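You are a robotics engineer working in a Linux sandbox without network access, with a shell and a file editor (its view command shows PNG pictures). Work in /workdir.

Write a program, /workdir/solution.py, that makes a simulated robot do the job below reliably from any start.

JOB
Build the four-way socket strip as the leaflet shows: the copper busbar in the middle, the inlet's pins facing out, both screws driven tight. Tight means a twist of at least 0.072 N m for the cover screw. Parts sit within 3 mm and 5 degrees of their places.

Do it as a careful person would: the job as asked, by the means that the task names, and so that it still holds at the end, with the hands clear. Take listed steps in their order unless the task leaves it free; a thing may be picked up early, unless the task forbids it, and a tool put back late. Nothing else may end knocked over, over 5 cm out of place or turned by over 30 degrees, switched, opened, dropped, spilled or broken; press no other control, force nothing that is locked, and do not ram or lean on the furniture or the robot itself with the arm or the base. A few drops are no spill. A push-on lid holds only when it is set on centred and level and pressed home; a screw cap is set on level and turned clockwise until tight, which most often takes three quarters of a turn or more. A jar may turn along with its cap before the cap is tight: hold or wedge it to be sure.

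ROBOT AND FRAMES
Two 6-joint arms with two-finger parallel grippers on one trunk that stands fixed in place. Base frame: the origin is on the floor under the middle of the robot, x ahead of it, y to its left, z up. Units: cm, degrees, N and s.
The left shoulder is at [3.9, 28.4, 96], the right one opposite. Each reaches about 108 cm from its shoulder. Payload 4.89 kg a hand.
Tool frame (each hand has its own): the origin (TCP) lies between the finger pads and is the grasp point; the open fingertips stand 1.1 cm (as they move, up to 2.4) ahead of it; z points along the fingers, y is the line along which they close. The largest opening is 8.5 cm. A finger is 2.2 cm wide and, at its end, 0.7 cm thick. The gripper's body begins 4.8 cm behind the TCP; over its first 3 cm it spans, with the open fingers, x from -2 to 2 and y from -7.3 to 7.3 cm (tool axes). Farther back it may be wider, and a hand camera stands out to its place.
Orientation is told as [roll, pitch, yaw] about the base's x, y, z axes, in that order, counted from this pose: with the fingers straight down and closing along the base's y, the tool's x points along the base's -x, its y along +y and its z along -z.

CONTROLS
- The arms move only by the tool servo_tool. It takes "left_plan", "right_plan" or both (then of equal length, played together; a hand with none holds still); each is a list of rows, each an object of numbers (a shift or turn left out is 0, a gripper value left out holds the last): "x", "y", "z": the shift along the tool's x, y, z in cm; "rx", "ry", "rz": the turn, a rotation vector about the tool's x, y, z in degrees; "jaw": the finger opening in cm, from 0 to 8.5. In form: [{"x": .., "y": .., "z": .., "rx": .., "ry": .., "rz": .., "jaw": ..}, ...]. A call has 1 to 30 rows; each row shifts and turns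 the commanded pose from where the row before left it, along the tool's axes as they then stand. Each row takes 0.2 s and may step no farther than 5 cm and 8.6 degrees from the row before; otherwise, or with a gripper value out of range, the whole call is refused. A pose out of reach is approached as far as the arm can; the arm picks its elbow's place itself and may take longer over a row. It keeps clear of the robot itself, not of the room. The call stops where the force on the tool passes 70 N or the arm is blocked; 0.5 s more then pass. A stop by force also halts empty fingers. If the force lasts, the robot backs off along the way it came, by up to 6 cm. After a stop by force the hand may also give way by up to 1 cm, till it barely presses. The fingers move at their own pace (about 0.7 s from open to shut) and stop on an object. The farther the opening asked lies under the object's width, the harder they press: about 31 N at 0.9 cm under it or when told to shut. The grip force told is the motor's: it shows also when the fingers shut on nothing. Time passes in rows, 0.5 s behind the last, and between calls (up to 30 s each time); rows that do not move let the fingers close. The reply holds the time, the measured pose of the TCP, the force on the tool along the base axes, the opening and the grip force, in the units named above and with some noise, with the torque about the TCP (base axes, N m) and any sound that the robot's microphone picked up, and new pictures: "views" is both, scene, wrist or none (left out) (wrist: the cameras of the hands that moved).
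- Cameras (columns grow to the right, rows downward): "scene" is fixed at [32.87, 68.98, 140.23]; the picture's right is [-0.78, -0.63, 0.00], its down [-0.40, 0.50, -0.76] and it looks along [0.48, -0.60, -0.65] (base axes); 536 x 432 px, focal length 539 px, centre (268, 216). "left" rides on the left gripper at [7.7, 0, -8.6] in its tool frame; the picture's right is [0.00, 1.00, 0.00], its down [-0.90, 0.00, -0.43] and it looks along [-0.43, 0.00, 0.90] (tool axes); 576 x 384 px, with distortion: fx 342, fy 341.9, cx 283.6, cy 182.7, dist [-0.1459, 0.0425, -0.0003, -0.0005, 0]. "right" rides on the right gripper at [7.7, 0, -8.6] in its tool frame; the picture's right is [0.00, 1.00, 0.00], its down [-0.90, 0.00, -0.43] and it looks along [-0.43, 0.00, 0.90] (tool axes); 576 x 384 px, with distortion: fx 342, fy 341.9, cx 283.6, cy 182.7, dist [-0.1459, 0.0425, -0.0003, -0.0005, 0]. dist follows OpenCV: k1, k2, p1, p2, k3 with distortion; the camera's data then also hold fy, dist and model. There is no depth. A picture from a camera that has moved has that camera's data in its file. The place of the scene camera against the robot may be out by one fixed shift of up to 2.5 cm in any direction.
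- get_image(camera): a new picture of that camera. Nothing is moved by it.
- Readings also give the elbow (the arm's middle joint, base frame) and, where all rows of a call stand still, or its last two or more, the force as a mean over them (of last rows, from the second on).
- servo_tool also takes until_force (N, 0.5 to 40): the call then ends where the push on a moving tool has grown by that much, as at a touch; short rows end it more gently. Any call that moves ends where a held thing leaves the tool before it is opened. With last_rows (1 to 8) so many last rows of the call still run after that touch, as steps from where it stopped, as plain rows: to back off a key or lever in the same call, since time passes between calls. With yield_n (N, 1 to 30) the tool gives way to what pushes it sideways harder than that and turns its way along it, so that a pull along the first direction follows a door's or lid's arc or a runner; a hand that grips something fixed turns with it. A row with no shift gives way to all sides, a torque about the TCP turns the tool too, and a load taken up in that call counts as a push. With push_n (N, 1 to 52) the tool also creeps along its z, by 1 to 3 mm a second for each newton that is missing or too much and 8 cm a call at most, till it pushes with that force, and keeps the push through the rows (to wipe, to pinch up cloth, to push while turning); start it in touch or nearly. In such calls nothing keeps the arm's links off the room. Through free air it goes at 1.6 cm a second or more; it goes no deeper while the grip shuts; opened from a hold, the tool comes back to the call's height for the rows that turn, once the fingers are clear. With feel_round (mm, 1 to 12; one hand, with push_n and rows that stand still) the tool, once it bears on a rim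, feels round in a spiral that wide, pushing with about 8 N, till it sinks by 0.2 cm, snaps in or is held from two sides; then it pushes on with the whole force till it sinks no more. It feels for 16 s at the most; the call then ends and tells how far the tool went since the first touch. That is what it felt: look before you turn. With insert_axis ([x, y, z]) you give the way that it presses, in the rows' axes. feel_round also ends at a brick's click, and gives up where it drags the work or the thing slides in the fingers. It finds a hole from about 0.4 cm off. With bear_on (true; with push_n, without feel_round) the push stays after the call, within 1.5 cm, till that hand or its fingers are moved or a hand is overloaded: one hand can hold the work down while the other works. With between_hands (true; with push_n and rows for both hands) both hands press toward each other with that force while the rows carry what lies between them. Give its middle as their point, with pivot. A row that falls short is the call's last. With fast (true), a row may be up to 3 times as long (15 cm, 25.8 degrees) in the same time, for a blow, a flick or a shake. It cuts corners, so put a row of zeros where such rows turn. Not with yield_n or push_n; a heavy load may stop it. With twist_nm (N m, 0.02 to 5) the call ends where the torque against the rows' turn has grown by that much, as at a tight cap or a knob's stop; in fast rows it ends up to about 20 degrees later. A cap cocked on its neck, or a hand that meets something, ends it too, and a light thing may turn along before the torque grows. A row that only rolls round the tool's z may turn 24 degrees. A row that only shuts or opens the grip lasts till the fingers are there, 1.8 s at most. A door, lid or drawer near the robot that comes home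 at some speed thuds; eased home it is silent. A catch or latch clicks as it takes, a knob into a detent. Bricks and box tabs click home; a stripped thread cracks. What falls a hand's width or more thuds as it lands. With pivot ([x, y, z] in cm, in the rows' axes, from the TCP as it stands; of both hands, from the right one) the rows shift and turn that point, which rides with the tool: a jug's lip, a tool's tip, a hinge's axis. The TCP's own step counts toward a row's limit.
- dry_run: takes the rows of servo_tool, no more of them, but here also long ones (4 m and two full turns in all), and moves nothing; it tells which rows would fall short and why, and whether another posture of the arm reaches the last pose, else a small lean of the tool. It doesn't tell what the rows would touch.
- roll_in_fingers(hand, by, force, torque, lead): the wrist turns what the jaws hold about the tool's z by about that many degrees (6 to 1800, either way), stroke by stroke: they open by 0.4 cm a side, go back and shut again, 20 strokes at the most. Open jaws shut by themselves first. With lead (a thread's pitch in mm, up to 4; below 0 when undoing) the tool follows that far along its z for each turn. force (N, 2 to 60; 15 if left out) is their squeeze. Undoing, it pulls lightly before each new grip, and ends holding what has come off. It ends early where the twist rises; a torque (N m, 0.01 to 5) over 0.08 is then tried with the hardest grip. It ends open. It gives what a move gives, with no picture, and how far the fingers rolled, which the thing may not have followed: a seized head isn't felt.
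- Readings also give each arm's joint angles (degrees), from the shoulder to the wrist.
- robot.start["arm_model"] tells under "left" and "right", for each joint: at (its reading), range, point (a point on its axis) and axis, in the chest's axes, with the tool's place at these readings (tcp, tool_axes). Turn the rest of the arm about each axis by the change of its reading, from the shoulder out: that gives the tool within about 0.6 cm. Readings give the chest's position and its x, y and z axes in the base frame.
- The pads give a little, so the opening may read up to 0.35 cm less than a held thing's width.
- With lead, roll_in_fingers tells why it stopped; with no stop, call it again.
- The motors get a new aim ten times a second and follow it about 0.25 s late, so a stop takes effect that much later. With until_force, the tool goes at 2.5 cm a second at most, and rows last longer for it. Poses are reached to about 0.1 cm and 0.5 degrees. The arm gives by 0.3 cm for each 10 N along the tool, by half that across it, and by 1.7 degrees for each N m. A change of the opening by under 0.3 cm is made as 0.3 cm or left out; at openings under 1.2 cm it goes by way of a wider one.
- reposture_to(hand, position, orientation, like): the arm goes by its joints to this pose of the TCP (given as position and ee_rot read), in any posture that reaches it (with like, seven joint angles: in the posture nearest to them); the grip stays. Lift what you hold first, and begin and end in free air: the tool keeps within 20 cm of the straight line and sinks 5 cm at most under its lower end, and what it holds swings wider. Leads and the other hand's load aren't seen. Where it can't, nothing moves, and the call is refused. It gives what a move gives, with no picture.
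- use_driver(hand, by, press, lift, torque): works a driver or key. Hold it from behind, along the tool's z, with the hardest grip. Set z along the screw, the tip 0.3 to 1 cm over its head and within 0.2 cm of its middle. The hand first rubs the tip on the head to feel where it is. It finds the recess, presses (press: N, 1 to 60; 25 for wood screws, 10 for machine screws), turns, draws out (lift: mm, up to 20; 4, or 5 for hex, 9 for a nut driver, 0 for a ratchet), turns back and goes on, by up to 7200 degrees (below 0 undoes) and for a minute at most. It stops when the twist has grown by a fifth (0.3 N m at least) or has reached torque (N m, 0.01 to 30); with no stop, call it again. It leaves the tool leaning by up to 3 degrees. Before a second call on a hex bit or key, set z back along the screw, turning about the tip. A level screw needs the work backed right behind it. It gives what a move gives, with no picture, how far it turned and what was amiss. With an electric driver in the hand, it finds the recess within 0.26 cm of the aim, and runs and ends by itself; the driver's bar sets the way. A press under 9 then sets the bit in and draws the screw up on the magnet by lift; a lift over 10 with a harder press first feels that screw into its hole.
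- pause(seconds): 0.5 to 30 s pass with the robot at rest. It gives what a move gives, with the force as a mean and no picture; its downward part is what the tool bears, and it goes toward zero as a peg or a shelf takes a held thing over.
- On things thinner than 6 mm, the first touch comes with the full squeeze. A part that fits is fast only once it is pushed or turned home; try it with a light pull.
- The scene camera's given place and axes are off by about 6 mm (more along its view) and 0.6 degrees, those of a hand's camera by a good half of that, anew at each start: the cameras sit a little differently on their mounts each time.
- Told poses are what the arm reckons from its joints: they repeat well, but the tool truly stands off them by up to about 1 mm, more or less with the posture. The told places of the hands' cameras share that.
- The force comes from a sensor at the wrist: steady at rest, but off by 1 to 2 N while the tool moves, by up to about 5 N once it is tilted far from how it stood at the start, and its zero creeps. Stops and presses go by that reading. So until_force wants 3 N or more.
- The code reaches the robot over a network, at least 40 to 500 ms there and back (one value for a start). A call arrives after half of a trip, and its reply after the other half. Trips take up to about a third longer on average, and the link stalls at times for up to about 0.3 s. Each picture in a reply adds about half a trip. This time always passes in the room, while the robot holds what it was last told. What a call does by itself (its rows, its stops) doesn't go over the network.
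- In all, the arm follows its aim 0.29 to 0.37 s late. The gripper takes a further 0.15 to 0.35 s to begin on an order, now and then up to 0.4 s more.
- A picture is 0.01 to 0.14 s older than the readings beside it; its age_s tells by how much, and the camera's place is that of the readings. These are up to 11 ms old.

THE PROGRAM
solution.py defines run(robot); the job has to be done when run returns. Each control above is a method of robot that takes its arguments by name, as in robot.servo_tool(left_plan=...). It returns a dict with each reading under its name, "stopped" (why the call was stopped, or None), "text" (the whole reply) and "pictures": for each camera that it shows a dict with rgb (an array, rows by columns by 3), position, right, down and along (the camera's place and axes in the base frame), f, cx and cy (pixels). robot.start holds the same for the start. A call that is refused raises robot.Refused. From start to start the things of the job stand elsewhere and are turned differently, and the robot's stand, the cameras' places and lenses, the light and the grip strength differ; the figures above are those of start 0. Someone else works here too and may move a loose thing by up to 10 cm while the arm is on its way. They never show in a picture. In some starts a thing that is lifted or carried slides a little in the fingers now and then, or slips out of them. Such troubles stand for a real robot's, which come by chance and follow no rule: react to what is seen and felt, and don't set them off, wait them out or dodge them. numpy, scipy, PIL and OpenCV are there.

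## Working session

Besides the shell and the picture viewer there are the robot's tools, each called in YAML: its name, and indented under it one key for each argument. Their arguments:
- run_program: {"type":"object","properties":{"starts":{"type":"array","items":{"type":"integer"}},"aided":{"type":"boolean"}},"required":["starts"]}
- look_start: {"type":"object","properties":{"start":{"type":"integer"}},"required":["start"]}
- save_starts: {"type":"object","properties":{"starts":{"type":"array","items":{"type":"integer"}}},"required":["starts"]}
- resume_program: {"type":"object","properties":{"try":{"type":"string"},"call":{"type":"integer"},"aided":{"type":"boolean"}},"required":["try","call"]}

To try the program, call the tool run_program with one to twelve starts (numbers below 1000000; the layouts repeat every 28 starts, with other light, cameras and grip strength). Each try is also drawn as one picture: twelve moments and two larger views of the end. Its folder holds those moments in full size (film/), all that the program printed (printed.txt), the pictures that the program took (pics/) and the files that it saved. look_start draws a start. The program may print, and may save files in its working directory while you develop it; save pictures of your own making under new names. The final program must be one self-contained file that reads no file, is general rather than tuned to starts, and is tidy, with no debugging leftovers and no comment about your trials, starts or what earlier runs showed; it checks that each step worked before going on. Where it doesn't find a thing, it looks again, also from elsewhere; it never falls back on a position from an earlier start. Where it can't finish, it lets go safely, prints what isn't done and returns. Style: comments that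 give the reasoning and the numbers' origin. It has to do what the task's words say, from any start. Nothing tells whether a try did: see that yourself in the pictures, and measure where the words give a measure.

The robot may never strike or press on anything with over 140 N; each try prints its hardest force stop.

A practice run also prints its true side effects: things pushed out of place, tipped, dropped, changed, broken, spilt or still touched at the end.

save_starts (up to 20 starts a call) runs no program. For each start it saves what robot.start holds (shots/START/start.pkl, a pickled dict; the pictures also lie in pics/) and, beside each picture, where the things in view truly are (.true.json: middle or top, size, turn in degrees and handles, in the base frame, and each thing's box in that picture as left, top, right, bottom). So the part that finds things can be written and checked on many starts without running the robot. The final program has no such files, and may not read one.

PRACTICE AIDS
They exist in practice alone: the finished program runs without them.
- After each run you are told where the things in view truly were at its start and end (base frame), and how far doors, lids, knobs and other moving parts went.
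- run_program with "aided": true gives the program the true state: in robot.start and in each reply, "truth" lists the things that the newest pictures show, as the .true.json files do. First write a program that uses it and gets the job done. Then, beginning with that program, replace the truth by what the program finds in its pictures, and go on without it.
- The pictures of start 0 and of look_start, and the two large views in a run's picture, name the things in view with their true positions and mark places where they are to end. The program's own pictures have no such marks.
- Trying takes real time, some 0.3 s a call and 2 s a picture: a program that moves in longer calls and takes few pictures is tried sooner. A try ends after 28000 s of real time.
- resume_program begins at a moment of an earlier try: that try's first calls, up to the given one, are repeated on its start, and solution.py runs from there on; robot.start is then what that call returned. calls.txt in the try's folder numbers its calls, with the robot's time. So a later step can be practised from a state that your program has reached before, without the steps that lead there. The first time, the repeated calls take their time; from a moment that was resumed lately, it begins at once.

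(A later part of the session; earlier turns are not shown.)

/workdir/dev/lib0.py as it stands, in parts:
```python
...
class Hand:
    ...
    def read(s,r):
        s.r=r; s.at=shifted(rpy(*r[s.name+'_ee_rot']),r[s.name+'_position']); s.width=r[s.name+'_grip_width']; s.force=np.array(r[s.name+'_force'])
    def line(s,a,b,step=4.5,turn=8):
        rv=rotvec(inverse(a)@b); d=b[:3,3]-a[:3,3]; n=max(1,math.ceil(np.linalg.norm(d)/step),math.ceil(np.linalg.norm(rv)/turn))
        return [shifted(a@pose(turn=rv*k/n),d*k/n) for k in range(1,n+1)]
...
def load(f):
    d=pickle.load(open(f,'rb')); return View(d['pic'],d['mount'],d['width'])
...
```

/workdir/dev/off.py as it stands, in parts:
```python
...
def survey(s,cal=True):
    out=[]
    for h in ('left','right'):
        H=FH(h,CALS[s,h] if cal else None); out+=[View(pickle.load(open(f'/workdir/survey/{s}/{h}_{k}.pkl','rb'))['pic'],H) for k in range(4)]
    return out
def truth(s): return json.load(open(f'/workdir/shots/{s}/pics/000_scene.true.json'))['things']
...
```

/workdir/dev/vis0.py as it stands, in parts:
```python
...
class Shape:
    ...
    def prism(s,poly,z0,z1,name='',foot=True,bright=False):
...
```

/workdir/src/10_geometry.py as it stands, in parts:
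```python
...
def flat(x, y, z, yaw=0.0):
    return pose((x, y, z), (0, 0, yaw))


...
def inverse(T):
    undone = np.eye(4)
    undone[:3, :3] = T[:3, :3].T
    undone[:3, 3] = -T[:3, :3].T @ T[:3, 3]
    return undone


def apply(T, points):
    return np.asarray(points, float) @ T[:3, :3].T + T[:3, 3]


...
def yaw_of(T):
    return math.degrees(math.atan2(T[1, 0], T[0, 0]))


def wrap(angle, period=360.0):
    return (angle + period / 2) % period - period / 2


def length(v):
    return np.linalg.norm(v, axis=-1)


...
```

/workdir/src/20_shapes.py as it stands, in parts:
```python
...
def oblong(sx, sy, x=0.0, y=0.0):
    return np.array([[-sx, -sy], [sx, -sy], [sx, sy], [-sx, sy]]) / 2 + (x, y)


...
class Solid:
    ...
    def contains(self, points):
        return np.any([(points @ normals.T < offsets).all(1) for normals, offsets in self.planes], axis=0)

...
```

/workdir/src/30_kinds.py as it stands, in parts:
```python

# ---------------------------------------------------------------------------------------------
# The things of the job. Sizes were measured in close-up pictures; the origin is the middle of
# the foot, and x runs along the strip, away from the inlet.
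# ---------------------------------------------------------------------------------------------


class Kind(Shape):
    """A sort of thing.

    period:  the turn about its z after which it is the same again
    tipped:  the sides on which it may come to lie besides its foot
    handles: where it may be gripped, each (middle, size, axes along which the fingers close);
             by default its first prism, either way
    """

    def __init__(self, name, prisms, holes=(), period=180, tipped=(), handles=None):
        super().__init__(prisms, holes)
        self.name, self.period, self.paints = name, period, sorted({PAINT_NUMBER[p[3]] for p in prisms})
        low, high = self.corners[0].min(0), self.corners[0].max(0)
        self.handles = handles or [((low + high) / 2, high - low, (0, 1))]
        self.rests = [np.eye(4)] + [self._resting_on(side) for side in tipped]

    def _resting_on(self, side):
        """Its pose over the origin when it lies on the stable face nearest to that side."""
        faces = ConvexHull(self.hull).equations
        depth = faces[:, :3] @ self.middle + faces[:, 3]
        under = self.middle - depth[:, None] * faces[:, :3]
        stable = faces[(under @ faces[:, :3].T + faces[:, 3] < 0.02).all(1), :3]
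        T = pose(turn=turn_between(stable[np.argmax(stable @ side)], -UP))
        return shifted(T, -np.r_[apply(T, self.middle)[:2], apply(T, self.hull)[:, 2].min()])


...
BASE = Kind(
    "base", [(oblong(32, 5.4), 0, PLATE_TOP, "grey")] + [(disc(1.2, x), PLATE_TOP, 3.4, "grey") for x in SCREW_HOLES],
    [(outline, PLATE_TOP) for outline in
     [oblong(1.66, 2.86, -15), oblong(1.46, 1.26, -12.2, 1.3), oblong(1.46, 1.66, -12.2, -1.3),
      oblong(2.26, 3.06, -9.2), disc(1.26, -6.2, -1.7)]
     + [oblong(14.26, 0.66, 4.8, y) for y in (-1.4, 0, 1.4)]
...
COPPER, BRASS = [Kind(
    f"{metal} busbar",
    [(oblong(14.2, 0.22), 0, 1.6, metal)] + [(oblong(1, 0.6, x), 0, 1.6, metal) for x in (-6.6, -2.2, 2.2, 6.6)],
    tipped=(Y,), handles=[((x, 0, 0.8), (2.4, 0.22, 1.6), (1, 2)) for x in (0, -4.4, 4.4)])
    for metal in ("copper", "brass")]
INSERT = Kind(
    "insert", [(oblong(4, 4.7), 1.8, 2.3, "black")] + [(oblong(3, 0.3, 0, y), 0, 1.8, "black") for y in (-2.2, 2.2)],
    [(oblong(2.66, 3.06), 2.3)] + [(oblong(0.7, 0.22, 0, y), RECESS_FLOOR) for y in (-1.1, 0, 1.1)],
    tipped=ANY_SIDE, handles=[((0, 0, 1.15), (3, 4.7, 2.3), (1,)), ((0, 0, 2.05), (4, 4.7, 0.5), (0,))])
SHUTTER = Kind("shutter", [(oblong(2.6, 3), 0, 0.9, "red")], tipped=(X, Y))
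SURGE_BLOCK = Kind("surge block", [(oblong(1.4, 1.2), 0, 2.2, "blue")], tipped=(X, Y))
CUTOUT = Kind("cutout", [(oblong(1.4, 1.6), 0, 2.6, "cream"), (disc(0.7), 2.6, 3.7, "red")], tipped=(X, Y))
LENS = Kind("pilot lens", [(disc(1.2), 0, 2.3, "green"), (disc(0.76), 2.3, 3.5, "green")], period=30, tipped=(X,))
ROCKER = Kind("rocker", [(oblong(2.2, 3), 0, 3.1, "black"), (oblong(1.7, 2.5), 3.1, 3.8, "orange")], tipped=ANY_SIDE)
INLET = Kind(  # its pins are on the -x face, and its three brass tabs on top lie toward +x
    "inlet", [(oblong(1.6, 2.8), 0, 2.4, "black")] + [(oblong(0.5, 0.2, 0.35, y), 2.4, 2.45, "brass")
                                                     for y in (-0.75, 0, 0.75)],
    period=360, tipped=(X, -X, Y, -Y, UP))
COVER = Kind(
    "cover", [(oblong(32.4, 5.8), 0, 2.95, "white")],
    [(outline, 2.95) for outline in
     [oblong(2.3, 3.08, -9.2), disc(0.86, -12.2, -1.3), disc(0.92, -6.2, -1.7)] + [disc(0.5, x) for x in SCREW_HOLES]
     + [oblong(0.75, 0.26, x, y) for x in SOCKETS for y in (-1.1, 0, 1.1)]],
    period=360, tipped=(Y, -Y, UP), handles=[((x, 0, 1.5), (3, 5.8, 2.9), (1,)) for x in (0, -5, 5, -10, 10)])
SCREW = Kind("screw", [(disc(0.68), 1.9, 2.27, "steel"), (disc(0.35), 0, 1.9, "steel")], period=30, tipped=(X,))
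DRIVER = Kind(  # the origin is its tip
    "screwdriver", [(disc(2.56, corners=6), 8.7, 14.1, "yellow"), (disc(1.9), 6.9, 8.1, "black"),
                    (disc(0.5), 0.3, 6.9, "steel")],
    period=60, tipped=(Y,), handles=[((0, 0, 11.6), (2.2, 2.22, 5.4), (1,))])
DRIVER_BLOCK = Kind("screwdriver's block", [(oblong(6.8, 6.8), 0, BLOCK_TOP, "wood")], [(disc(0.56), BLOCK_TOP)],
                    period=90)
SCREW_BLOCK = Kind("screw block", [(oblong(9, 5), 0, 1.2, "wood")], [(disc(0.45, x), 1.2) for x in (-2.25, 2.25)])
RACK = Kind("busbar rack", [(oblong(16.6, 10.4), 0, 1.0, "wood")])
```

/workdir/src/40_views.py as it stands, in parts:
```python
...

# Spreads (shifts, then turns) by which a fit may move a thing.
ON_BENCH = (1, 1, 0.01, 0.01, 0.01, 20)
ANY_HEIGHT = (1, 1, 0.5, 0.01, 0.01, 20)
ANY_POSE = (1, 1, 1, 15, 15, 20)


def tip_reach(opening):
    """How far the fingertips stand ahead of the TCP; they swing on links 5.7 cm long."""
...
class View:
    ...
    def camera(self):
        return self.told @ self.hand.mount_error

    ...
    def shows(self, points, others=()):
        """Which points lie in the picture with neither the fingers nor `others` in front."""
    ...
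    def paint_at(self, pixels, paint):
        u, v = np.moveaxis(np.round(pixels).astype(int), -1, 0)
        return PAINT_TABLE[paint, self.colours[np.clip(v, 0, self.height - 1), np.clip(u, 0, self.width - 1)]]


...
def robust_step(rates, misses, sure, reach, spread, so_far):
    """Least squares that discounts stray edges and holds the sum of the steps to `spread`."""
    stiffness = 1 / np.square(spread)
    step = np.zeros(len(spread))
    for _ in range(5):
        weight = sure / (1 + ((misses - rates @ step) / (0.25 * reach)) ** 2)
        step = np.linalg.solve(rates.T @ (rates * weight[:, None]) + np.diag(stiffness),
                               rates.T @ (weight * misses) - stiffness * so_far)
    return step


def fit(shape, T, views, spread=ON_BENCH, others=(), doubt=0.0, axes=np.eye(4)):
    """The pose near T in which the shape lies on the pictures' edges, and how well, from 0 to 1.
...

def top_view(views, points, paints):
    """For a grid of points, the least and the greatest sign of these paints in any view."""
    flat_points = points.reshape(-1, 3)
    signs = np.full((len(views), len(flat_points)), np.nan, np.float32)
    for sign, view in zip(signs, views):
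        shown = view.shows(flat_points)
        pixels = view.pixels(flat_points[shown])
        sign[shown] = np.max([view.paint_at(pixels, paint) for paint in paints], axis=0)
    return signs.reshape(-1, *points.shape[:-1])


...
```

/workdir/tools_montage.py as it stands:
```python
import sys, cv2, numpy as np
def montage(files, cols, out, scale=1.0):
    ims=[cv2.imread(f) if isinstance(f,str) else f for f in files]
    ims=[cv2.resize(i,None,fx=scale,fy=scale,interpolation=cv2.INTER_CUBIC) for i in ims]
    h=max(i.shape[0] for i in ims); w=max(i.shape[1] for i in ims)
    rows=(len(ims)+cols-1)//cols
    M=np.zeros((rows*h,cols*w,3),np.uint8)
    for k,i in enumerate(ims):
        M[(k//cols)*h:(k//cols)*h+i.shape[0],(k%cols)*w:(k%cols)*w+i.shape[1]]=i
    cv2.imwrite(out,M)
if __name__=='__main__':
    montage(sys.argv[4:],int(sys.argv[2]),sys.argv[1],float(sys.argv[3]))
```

View /workdir/tmp/m.png

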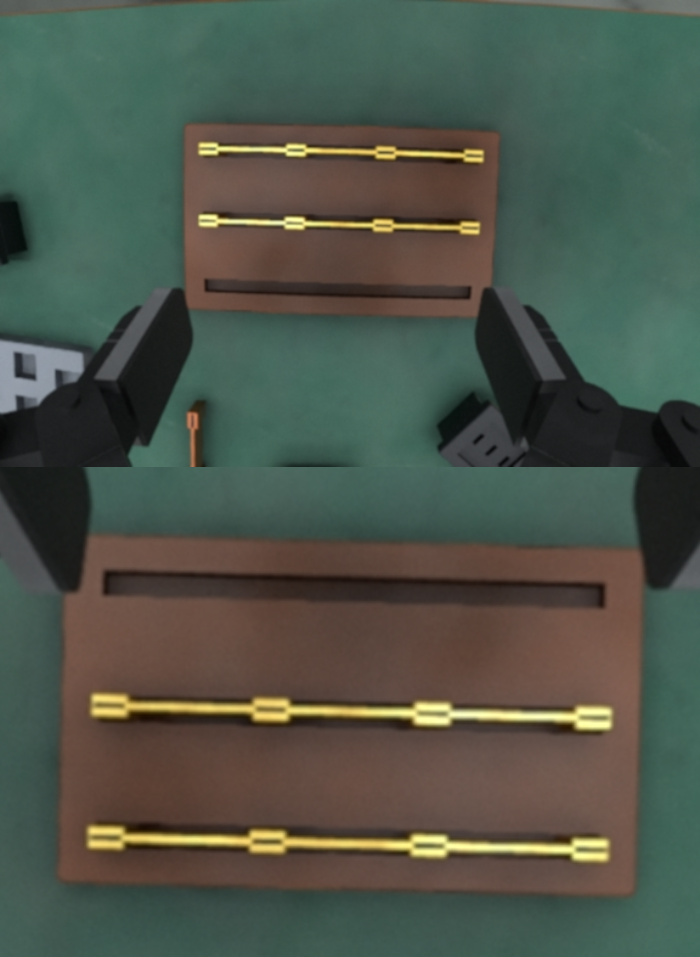

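```bash
cd /workdir && python3 - <<'EOF'
import re
p='src/30_kinds.py'; s=open(p).read()
s=s.replace('''RACK = Kind("busbar rack", [(oblong(16.6, 10.4), 0, 1.0, "wood")])''','''RACK = Kind("busbar rack", [(oblong(16.5, 10), 0, 1.0, "wood")], [(oblong(14.3, 0.66, 0, y), 1.0) for y in (-3.6, 0, 3.6)])''')
open(p,'w').write(s)
p='src/40_views.py'; s=open(p).read()
i=s.index('def top_view')
s=s[:i]
s=s.replace('''    stiffness = 1 / np.square(spread)
    step = np.zeros(len(spread))
''','''    stiffness = 1 / np.square(spread)
    sure = sure * min(1, 150 / len(sure))  # neighbouring points err alike, so more tell no more
    step = np.zeros(len(spread))
''')
s+='''def grid_over(area, cell):
    return np.stack(np.meshgrid(np.arange(*area[0], cell), np.arange(*area[1], cell), indexing="ij"), -1)


def paint_signs(views, points, paints, others):
    """Each view's sign of these paints at a grid of points; NaN where it doesn't show them."""
    flat_points = points.reshape(-1, 3)
    signs = np.full((len(views), len(flat_points)), np.nan, np.float32)
    for sign, view in zip(signs, views):
        shown = view.shows(flat_points, others)
        pixels = view.pixels(flat_points[shown])
        sign[shown] = np.max([view.paint_at(pixels, paint) for paint in paints], axis=0)
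    return signs.reshape(-1, *points.shape[:-1])


def likely_places(kind, rest, views, area, floor, others, count):
    """Poses at which the bench, seen from above, shows a patch of that kind's size and colour."""
    size = np.ptp(apply(rest, kind.hull), axis=0)[:2]
    cell = 0.2 if size.min() < 1.5 else 0.3 if size.min() < 5 else 0.5
    grid = grid_over(area, cell)
    level = apply(rest, kind.corners[0])[:, 2].max()
    signs = paint_signs(views, np.dstack([grid, floor(grid) + level - 0.1]), kind.paints, others)
    # What lies at another height shows at other places from view to view, hence the least sign.
    mean = np.nansum(signs, 0) / np.maximum(np.isfinite(signs).sum(0), 1)
    patch = (mean + np.nan_to_num(np.fmin.reduce(signs))).astype(np.float32) / 2
    half = int(length(size) / 2 / cell) + 4
    offsets = cell * np.stack(np.mgrid[-half:half + 1, -half:half + 1], -1)
    yaws = np.linspace(0, 180, max(6, int(3 * size.max())), endpoint=False)
    answers = []
    for yaw in yaws:
        outside = (np.abs(offsets @ flat(0, 0, 0, yaw)[:2, :2]) - size / 2).max(2) / cell
        inner, rim = np.clip(0.5 - outside, 0, 1), (outside > 1) & (outside < 3.5)
        answers.append(cv2.filter2D(patch, -1, inner / inner.sum() - 0.7 * rim / rim.sum()))
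    answer = np.max(answers, 0)
    peaks = np.argwhere((answer == ndimage.maximum_filter(answer, int(1.5 / cell) | 1)) & (answer > 0.08))
    peaks = sorted(map(tuple, peaks), key=lambda peak: -answer[peak])[:count]
    return [flat(*grid[peak], floor(grid[peak]), yaws[np.argmax([a[peak] for a in answers])]) for peak in peaks]


def search(kind, rests, views, area, floor, others, count):
    """Fits of that kind at its `count` likeliest places, as (quality, pose), best first."""
    fits = []
    for rest in rests:
        size = np.ptp(apply(rest, kind.hull), axis=0)[:2]
        period = kind.period if rest is kind.rests[0] else 360
        step = 180 if size.max() > 1.7 * size.min() else 45
        for place in likely_places(kind, rest, views, area, floor, others, count):
            near = sorted((view for view in views if view.shows(apply(place, [0.5 * UP]), others)[0]),
                          key=lambda view: length(view.camera[:3, 3] - place[:3, 3]))[:3]
            fits += [fit(kind, place @ flat(0, 0, 0, yaw) @ rest, near, kind.spread, others, doubt=0.8)[::-1]
                     for yaw in range(0, period, step)]
    return sorted(fits, key=lambda found: -found[0])
'''
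s=s.replace('''# Spreads (shifts, then turns) by which a fit may move a thing.
ON_BENCH = (1, 1, 0.01, 0.01, 0.01, 20)
ANY_HEIGHT = (1, 1, 0.5, 0.01, 0.01, 20)
ANY_POSE = (1, 1, 1, 15, 15, 20)


''','''
''')
s=s.replace("# ---------------------------------------------------------------------------------------------\n\n\ndef tip","# ---------------------------------------------------------------------------------------------\n\n\ndef tip")
open(p,'w').write(s)
p='src/30_kinds.py'; s=open(p).read()
s=s.replace('''

class Kind(Shape):''','''
# Spreads (shifts, then turns) by which a fit to pictures may move a thing.
ON_BENCH = (1, 1, 0.01, 0.01, 0.01, 20)
ANY_HEIGHT = (1, 1, 0.5, 0.01, 0.01, 20)
ANY_POSE = (1, 1, 1, 15, 15, 20)


class Kind(Shape):''')
s=s.replace('''period=180, tipped=(), handles=None):
        super().__init__(prisms, holes)
        self.name, self.period, self.paints = name, period, sorted({PAINT_NUMBER[p[3]] for p in prisms})
''','''period=180, tipped=(), handles=None, spread=ON_BENCH):
        super().__init__(prisms, holes)
        self.name, self.period, self.spread = name, period, spread
        self.paints = sorted({PAINT_NUMBER[prism[3]] for prism in prisms})
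''')
s=s.replace('''for x in (0, -4.4, 4.4)])
''','''for x in (0, -4.4, 4.4)],
    spread=ANY_HEIGHT)  # on the bench or in the rack
''')
open(p,'w').write(s)
EOF
cat > dev/t1.py <<'EOF'
exec(open('/workdir/dev/off.py').read())
floor=lambda g:np.full(np.shape(g)[:-1],74.)
NAME={'strip base':BASE,'brass busbar':BRASS,'copper busbar':COPPER,'socket insert':INSERT,'safety shutter':SHUTTER,'power inlet':INLET,'overload cutout':CUTOUT,'surge block':SURGE_BLOCK,'rocker unit':ROCKER}
def clash(k,T,k2,T2):
    a=apply(T,k.points[::5]); b=apply(T2,k2.points[::5])
    return k2.contains(apply(inverse(T2),apply(T,[k.middle])))[0] or k2.contains(apply(inverse(T2),a*.9+.1*a.mean(0))).mean()>.1 or k.contains(apply(inverse(T),b*.9+.1*b.mean(0))).mean()>.1
for s in map(int,sys.argv[1:]):
    vs=survey(s); others=[]; line=[]; t=time.time(); Q=[]
    for kind,n in ((BASE,1),(COVER,1),(COPPER,1),(BRASS,2),(RACK,1),(DRIVER,1),(SCREW_BLOCK,1),(INSERT,4),(SHUTTER,4),(ROCKER,1),(INLET,1),(CUTOUT,1),(SURGE_BLOCK,1),(LENS,1),(SCREW,2)):
        fl=(lambda g:floor(g)+.8) if kind is DRIVER else floor
        r=search(kind,kind.rests[1:] if kind is SCREW else kind.rests[:1],vs,((54,114),(-70,58)),fl,others,n+4)
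        got=[]; nxt=0
        for q,T in r:
            if kind is not RACK and any(clash(kind,T,*o) for o in others): continue
            if kind is RACK and got: continue
            if len(got)==n: nxt=q; break
            got.append(q); others.append((kind,T))
            if kind is DRIVER:
                B,qb=max((fit(DRIVER_BLOCK,flat(T[0,3],T[1,3],74,y),vs,ON_BENCH,others,.8) for y in (0,30,60)),key=lambda a:a[1]); others.append((DRIVER_BLOCK,B)); line.append(f'blk {qb*100:.0f}({wrap(yaw_of(B)-yaw_of(T),60):.0f})')
        line.append(kind.name.split()[-1][:4]+' '+','.join(f'{q*100:.0f}' for q in got)+f'/{nxt*100:.0f}')
    print(s,f'{time.time()-t:.0f}s',' '.join(line))
    for th in truth(s):
        k=NAME.get(th['name'])
        if not k: continue
        d=[(length(T[:2,3]-th['centre'][:2]),wrap(yaw_of(T)-th['yaw'],k.period)) for kk,T in others if kk is k]
        d=min(d) if d else (99,0)
        if d[0]>.4 or abs(d[1])>6: print('     MISS',th['name'],th['centre'],np.round(d,1))
    pickle.dump([(k.name,T) for k,T in others],open(f'/workdir/tmp/found{s}.pkl','wb'))
EOF
export OMP_NUM_THREADS=1 OPENBLAS_NUM_THREADS=1; (python3 dev/t1.py 0 1 2 > tmp/a.txt 2>&1 &  python3 dev/t1.py 3 4 5 > tmp/b.txt 2>&1; wait); cat tmp/a.txt tmp/b.txt
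```

```text
0 26s base 92/20 cove 87/15 busb 56/26 busb 65,65/18 rack 89/0 blk 3(9) scre 10/6 bloc 58/0 inse 57,55,55,52/19 shut 76,76,68,64/32 rock /0 inle 0/0 cuto 72/13 bloc 71/36 lens 62/0 scre 74,72/47
     MISS power inlet [69.5, -35.9, 75.2] [83.5 77. ]
     MISS rocker unit [61.2, -27.6, 75.9] [99  0]
1 26s base 95/11 cove 89/13 busb 36/36 busb 72,71/16 rack 88/0 blk 9(-27) scre 11/7 bloc 60/0 inse 60,57,57,56/18 shut 75,74,59,53/25 rock 11/0 inle 0/0 cuto 37/0 bloc 55/24 lens 52/0 scre 64,64/9
     MISS copper busbar [96.5, 5.3, 74.8] [55.2 77. ]
     MISS power inlet [64.7, -17.9, 75.2] [61.6  9.5]
     MISS overload cutout [68.0, -11.6, 75.8] [47.7 25.9]
     MISS rocker unit [93.6, -28.1, 75.9] [92.7 39. ]
2 26s base 85/22 cove 92/7 busb 66/33 busb 75,70/18 rack 72/0 blk 18(5) scre 4/3 bloc 60/16 inse 67,60,60,60/19 shut 79,79,68,67/0 rock /0 inle 0/0 cuto 75/18 bloc 83/8 lens 66/0 scre 64,37/32
     MISS power inlet [69.6, -17.7, 75.2] [  52.5 -166.5]
     MISS rocker unit [79.1, -41.1, 75.9] [99  0]
3 25s base 93/14 cove 93/32 busb 68/17 busb 72,69/17 rack 26/0 blk 6(10) scre 14/3 bloc 65/10 inse 66,64,62,60/17 shut 89,78,74,69/25 rock /0 inle /0 cuto /0 bloc 75/26 lens 64/0 scre 64,45/10
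     MISS power inlet [60.7, -28.0, 75.2] [99  0]
     MISS overload cutout [81.4, -41.0, 75.8] [99  0]
     MISS rocker unit [76.1, -46.0, 75.9] [99  0]
4 26s base 89/7 cove 86/34 busb 75/25 busb 73,67/12 rack 22/0 blk 5(-1) scre 13/10 bloc 70/13 inse 62,60,60,59/18 shut 71,67,63,56/24 rock /0 inle 0/0 cuto 81/38 bloc 62/34 lens 38/0 scre 69,64/48
     MISS power inlet [64.4, -27.0, 75.2] [ 36.8 -65.5]
     MISS rocker unit [67.4, -50.8, 75.9] [99  0]
5 25s base 83/7 cove 81/10 busb 33/0 busb 64,60/22 rack 84/0 blk 41(-1) scre 32/3 bloc 57/0 inse 63,55,54,52/18 shut 74,64,57,46/20 rock /0 inle 0/0 cuto 57/0 bloc 55/25 lens 71/0 scre 66,36/15
     MISS copper busbar [88.9, 14.0, 74.8] [ 44.6 -21. ]
     MISS power inlet [62.8, -43.8, 75.2] [70.1 70.5]
     MISS overload cutout [72.8, -40.5, 75.8] [0.  6.5]
     MISS rocker unit [75.5, -45.3, 75.9] [99  0]
```

```bash
cd /workdir && cat > dev/t3.py <<'EOF'
exec(open('/workdir/dev/off.py').read())
floor=lambda g:np.full(np.shape(g)[:-1],74.)
KN={k.name:k for k in list(globals().values()) if isinstance(k,Kind)}
ims=[]
for s,kind,dz in ((0,ROCKER,0),(3,CUTOUT,0),(1,COPPER,0),(0,DRIVER,.8)):
    vs=survey(s); others=[(KN[n],T) for n,T in pickle.load(open(f'/workdir/tmp/found{s}.pkl','rb'))]
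    others=others[:[k for k,_ in others].index(kind)] if kind in [k for k,_ in others] else others[:16]
    area=((54,114),(-70,58)); g=grid_over(area,.2); lv=kind.corners[0][:,2].max()+dz
    signs=paint_signs(vs,np.dstack([g,floor(g)+lv-.1]),kind.paints,others)
    mean = np.nansum(signs, 0) / np.maximum(np.isfinite(signs).sum(0), 1)
    patch = (mean + np.nan_to_num(np.fmin.reduce(signs))).astype(np.float32) / 2
    im=cv2.cvtColor((patch*255).astype(np.uint8),cv2.COLOR_GRAY2BGR)
    for P in likely_places(kind,kind.rests[0],vs,area,lambda g:floor(g)+dz,others,5): cv2.circle(im,(int((P[1,3]+70)/.2),int((P[0,3]-54)/.2)),12,(0,0,255),1)
    ims.append(im[::-1,::-1].copy())
montage(ims,2,'/workdir/tmp/m.png')
EOF
python3 dev/t3.py
```

```text
(no output)
```

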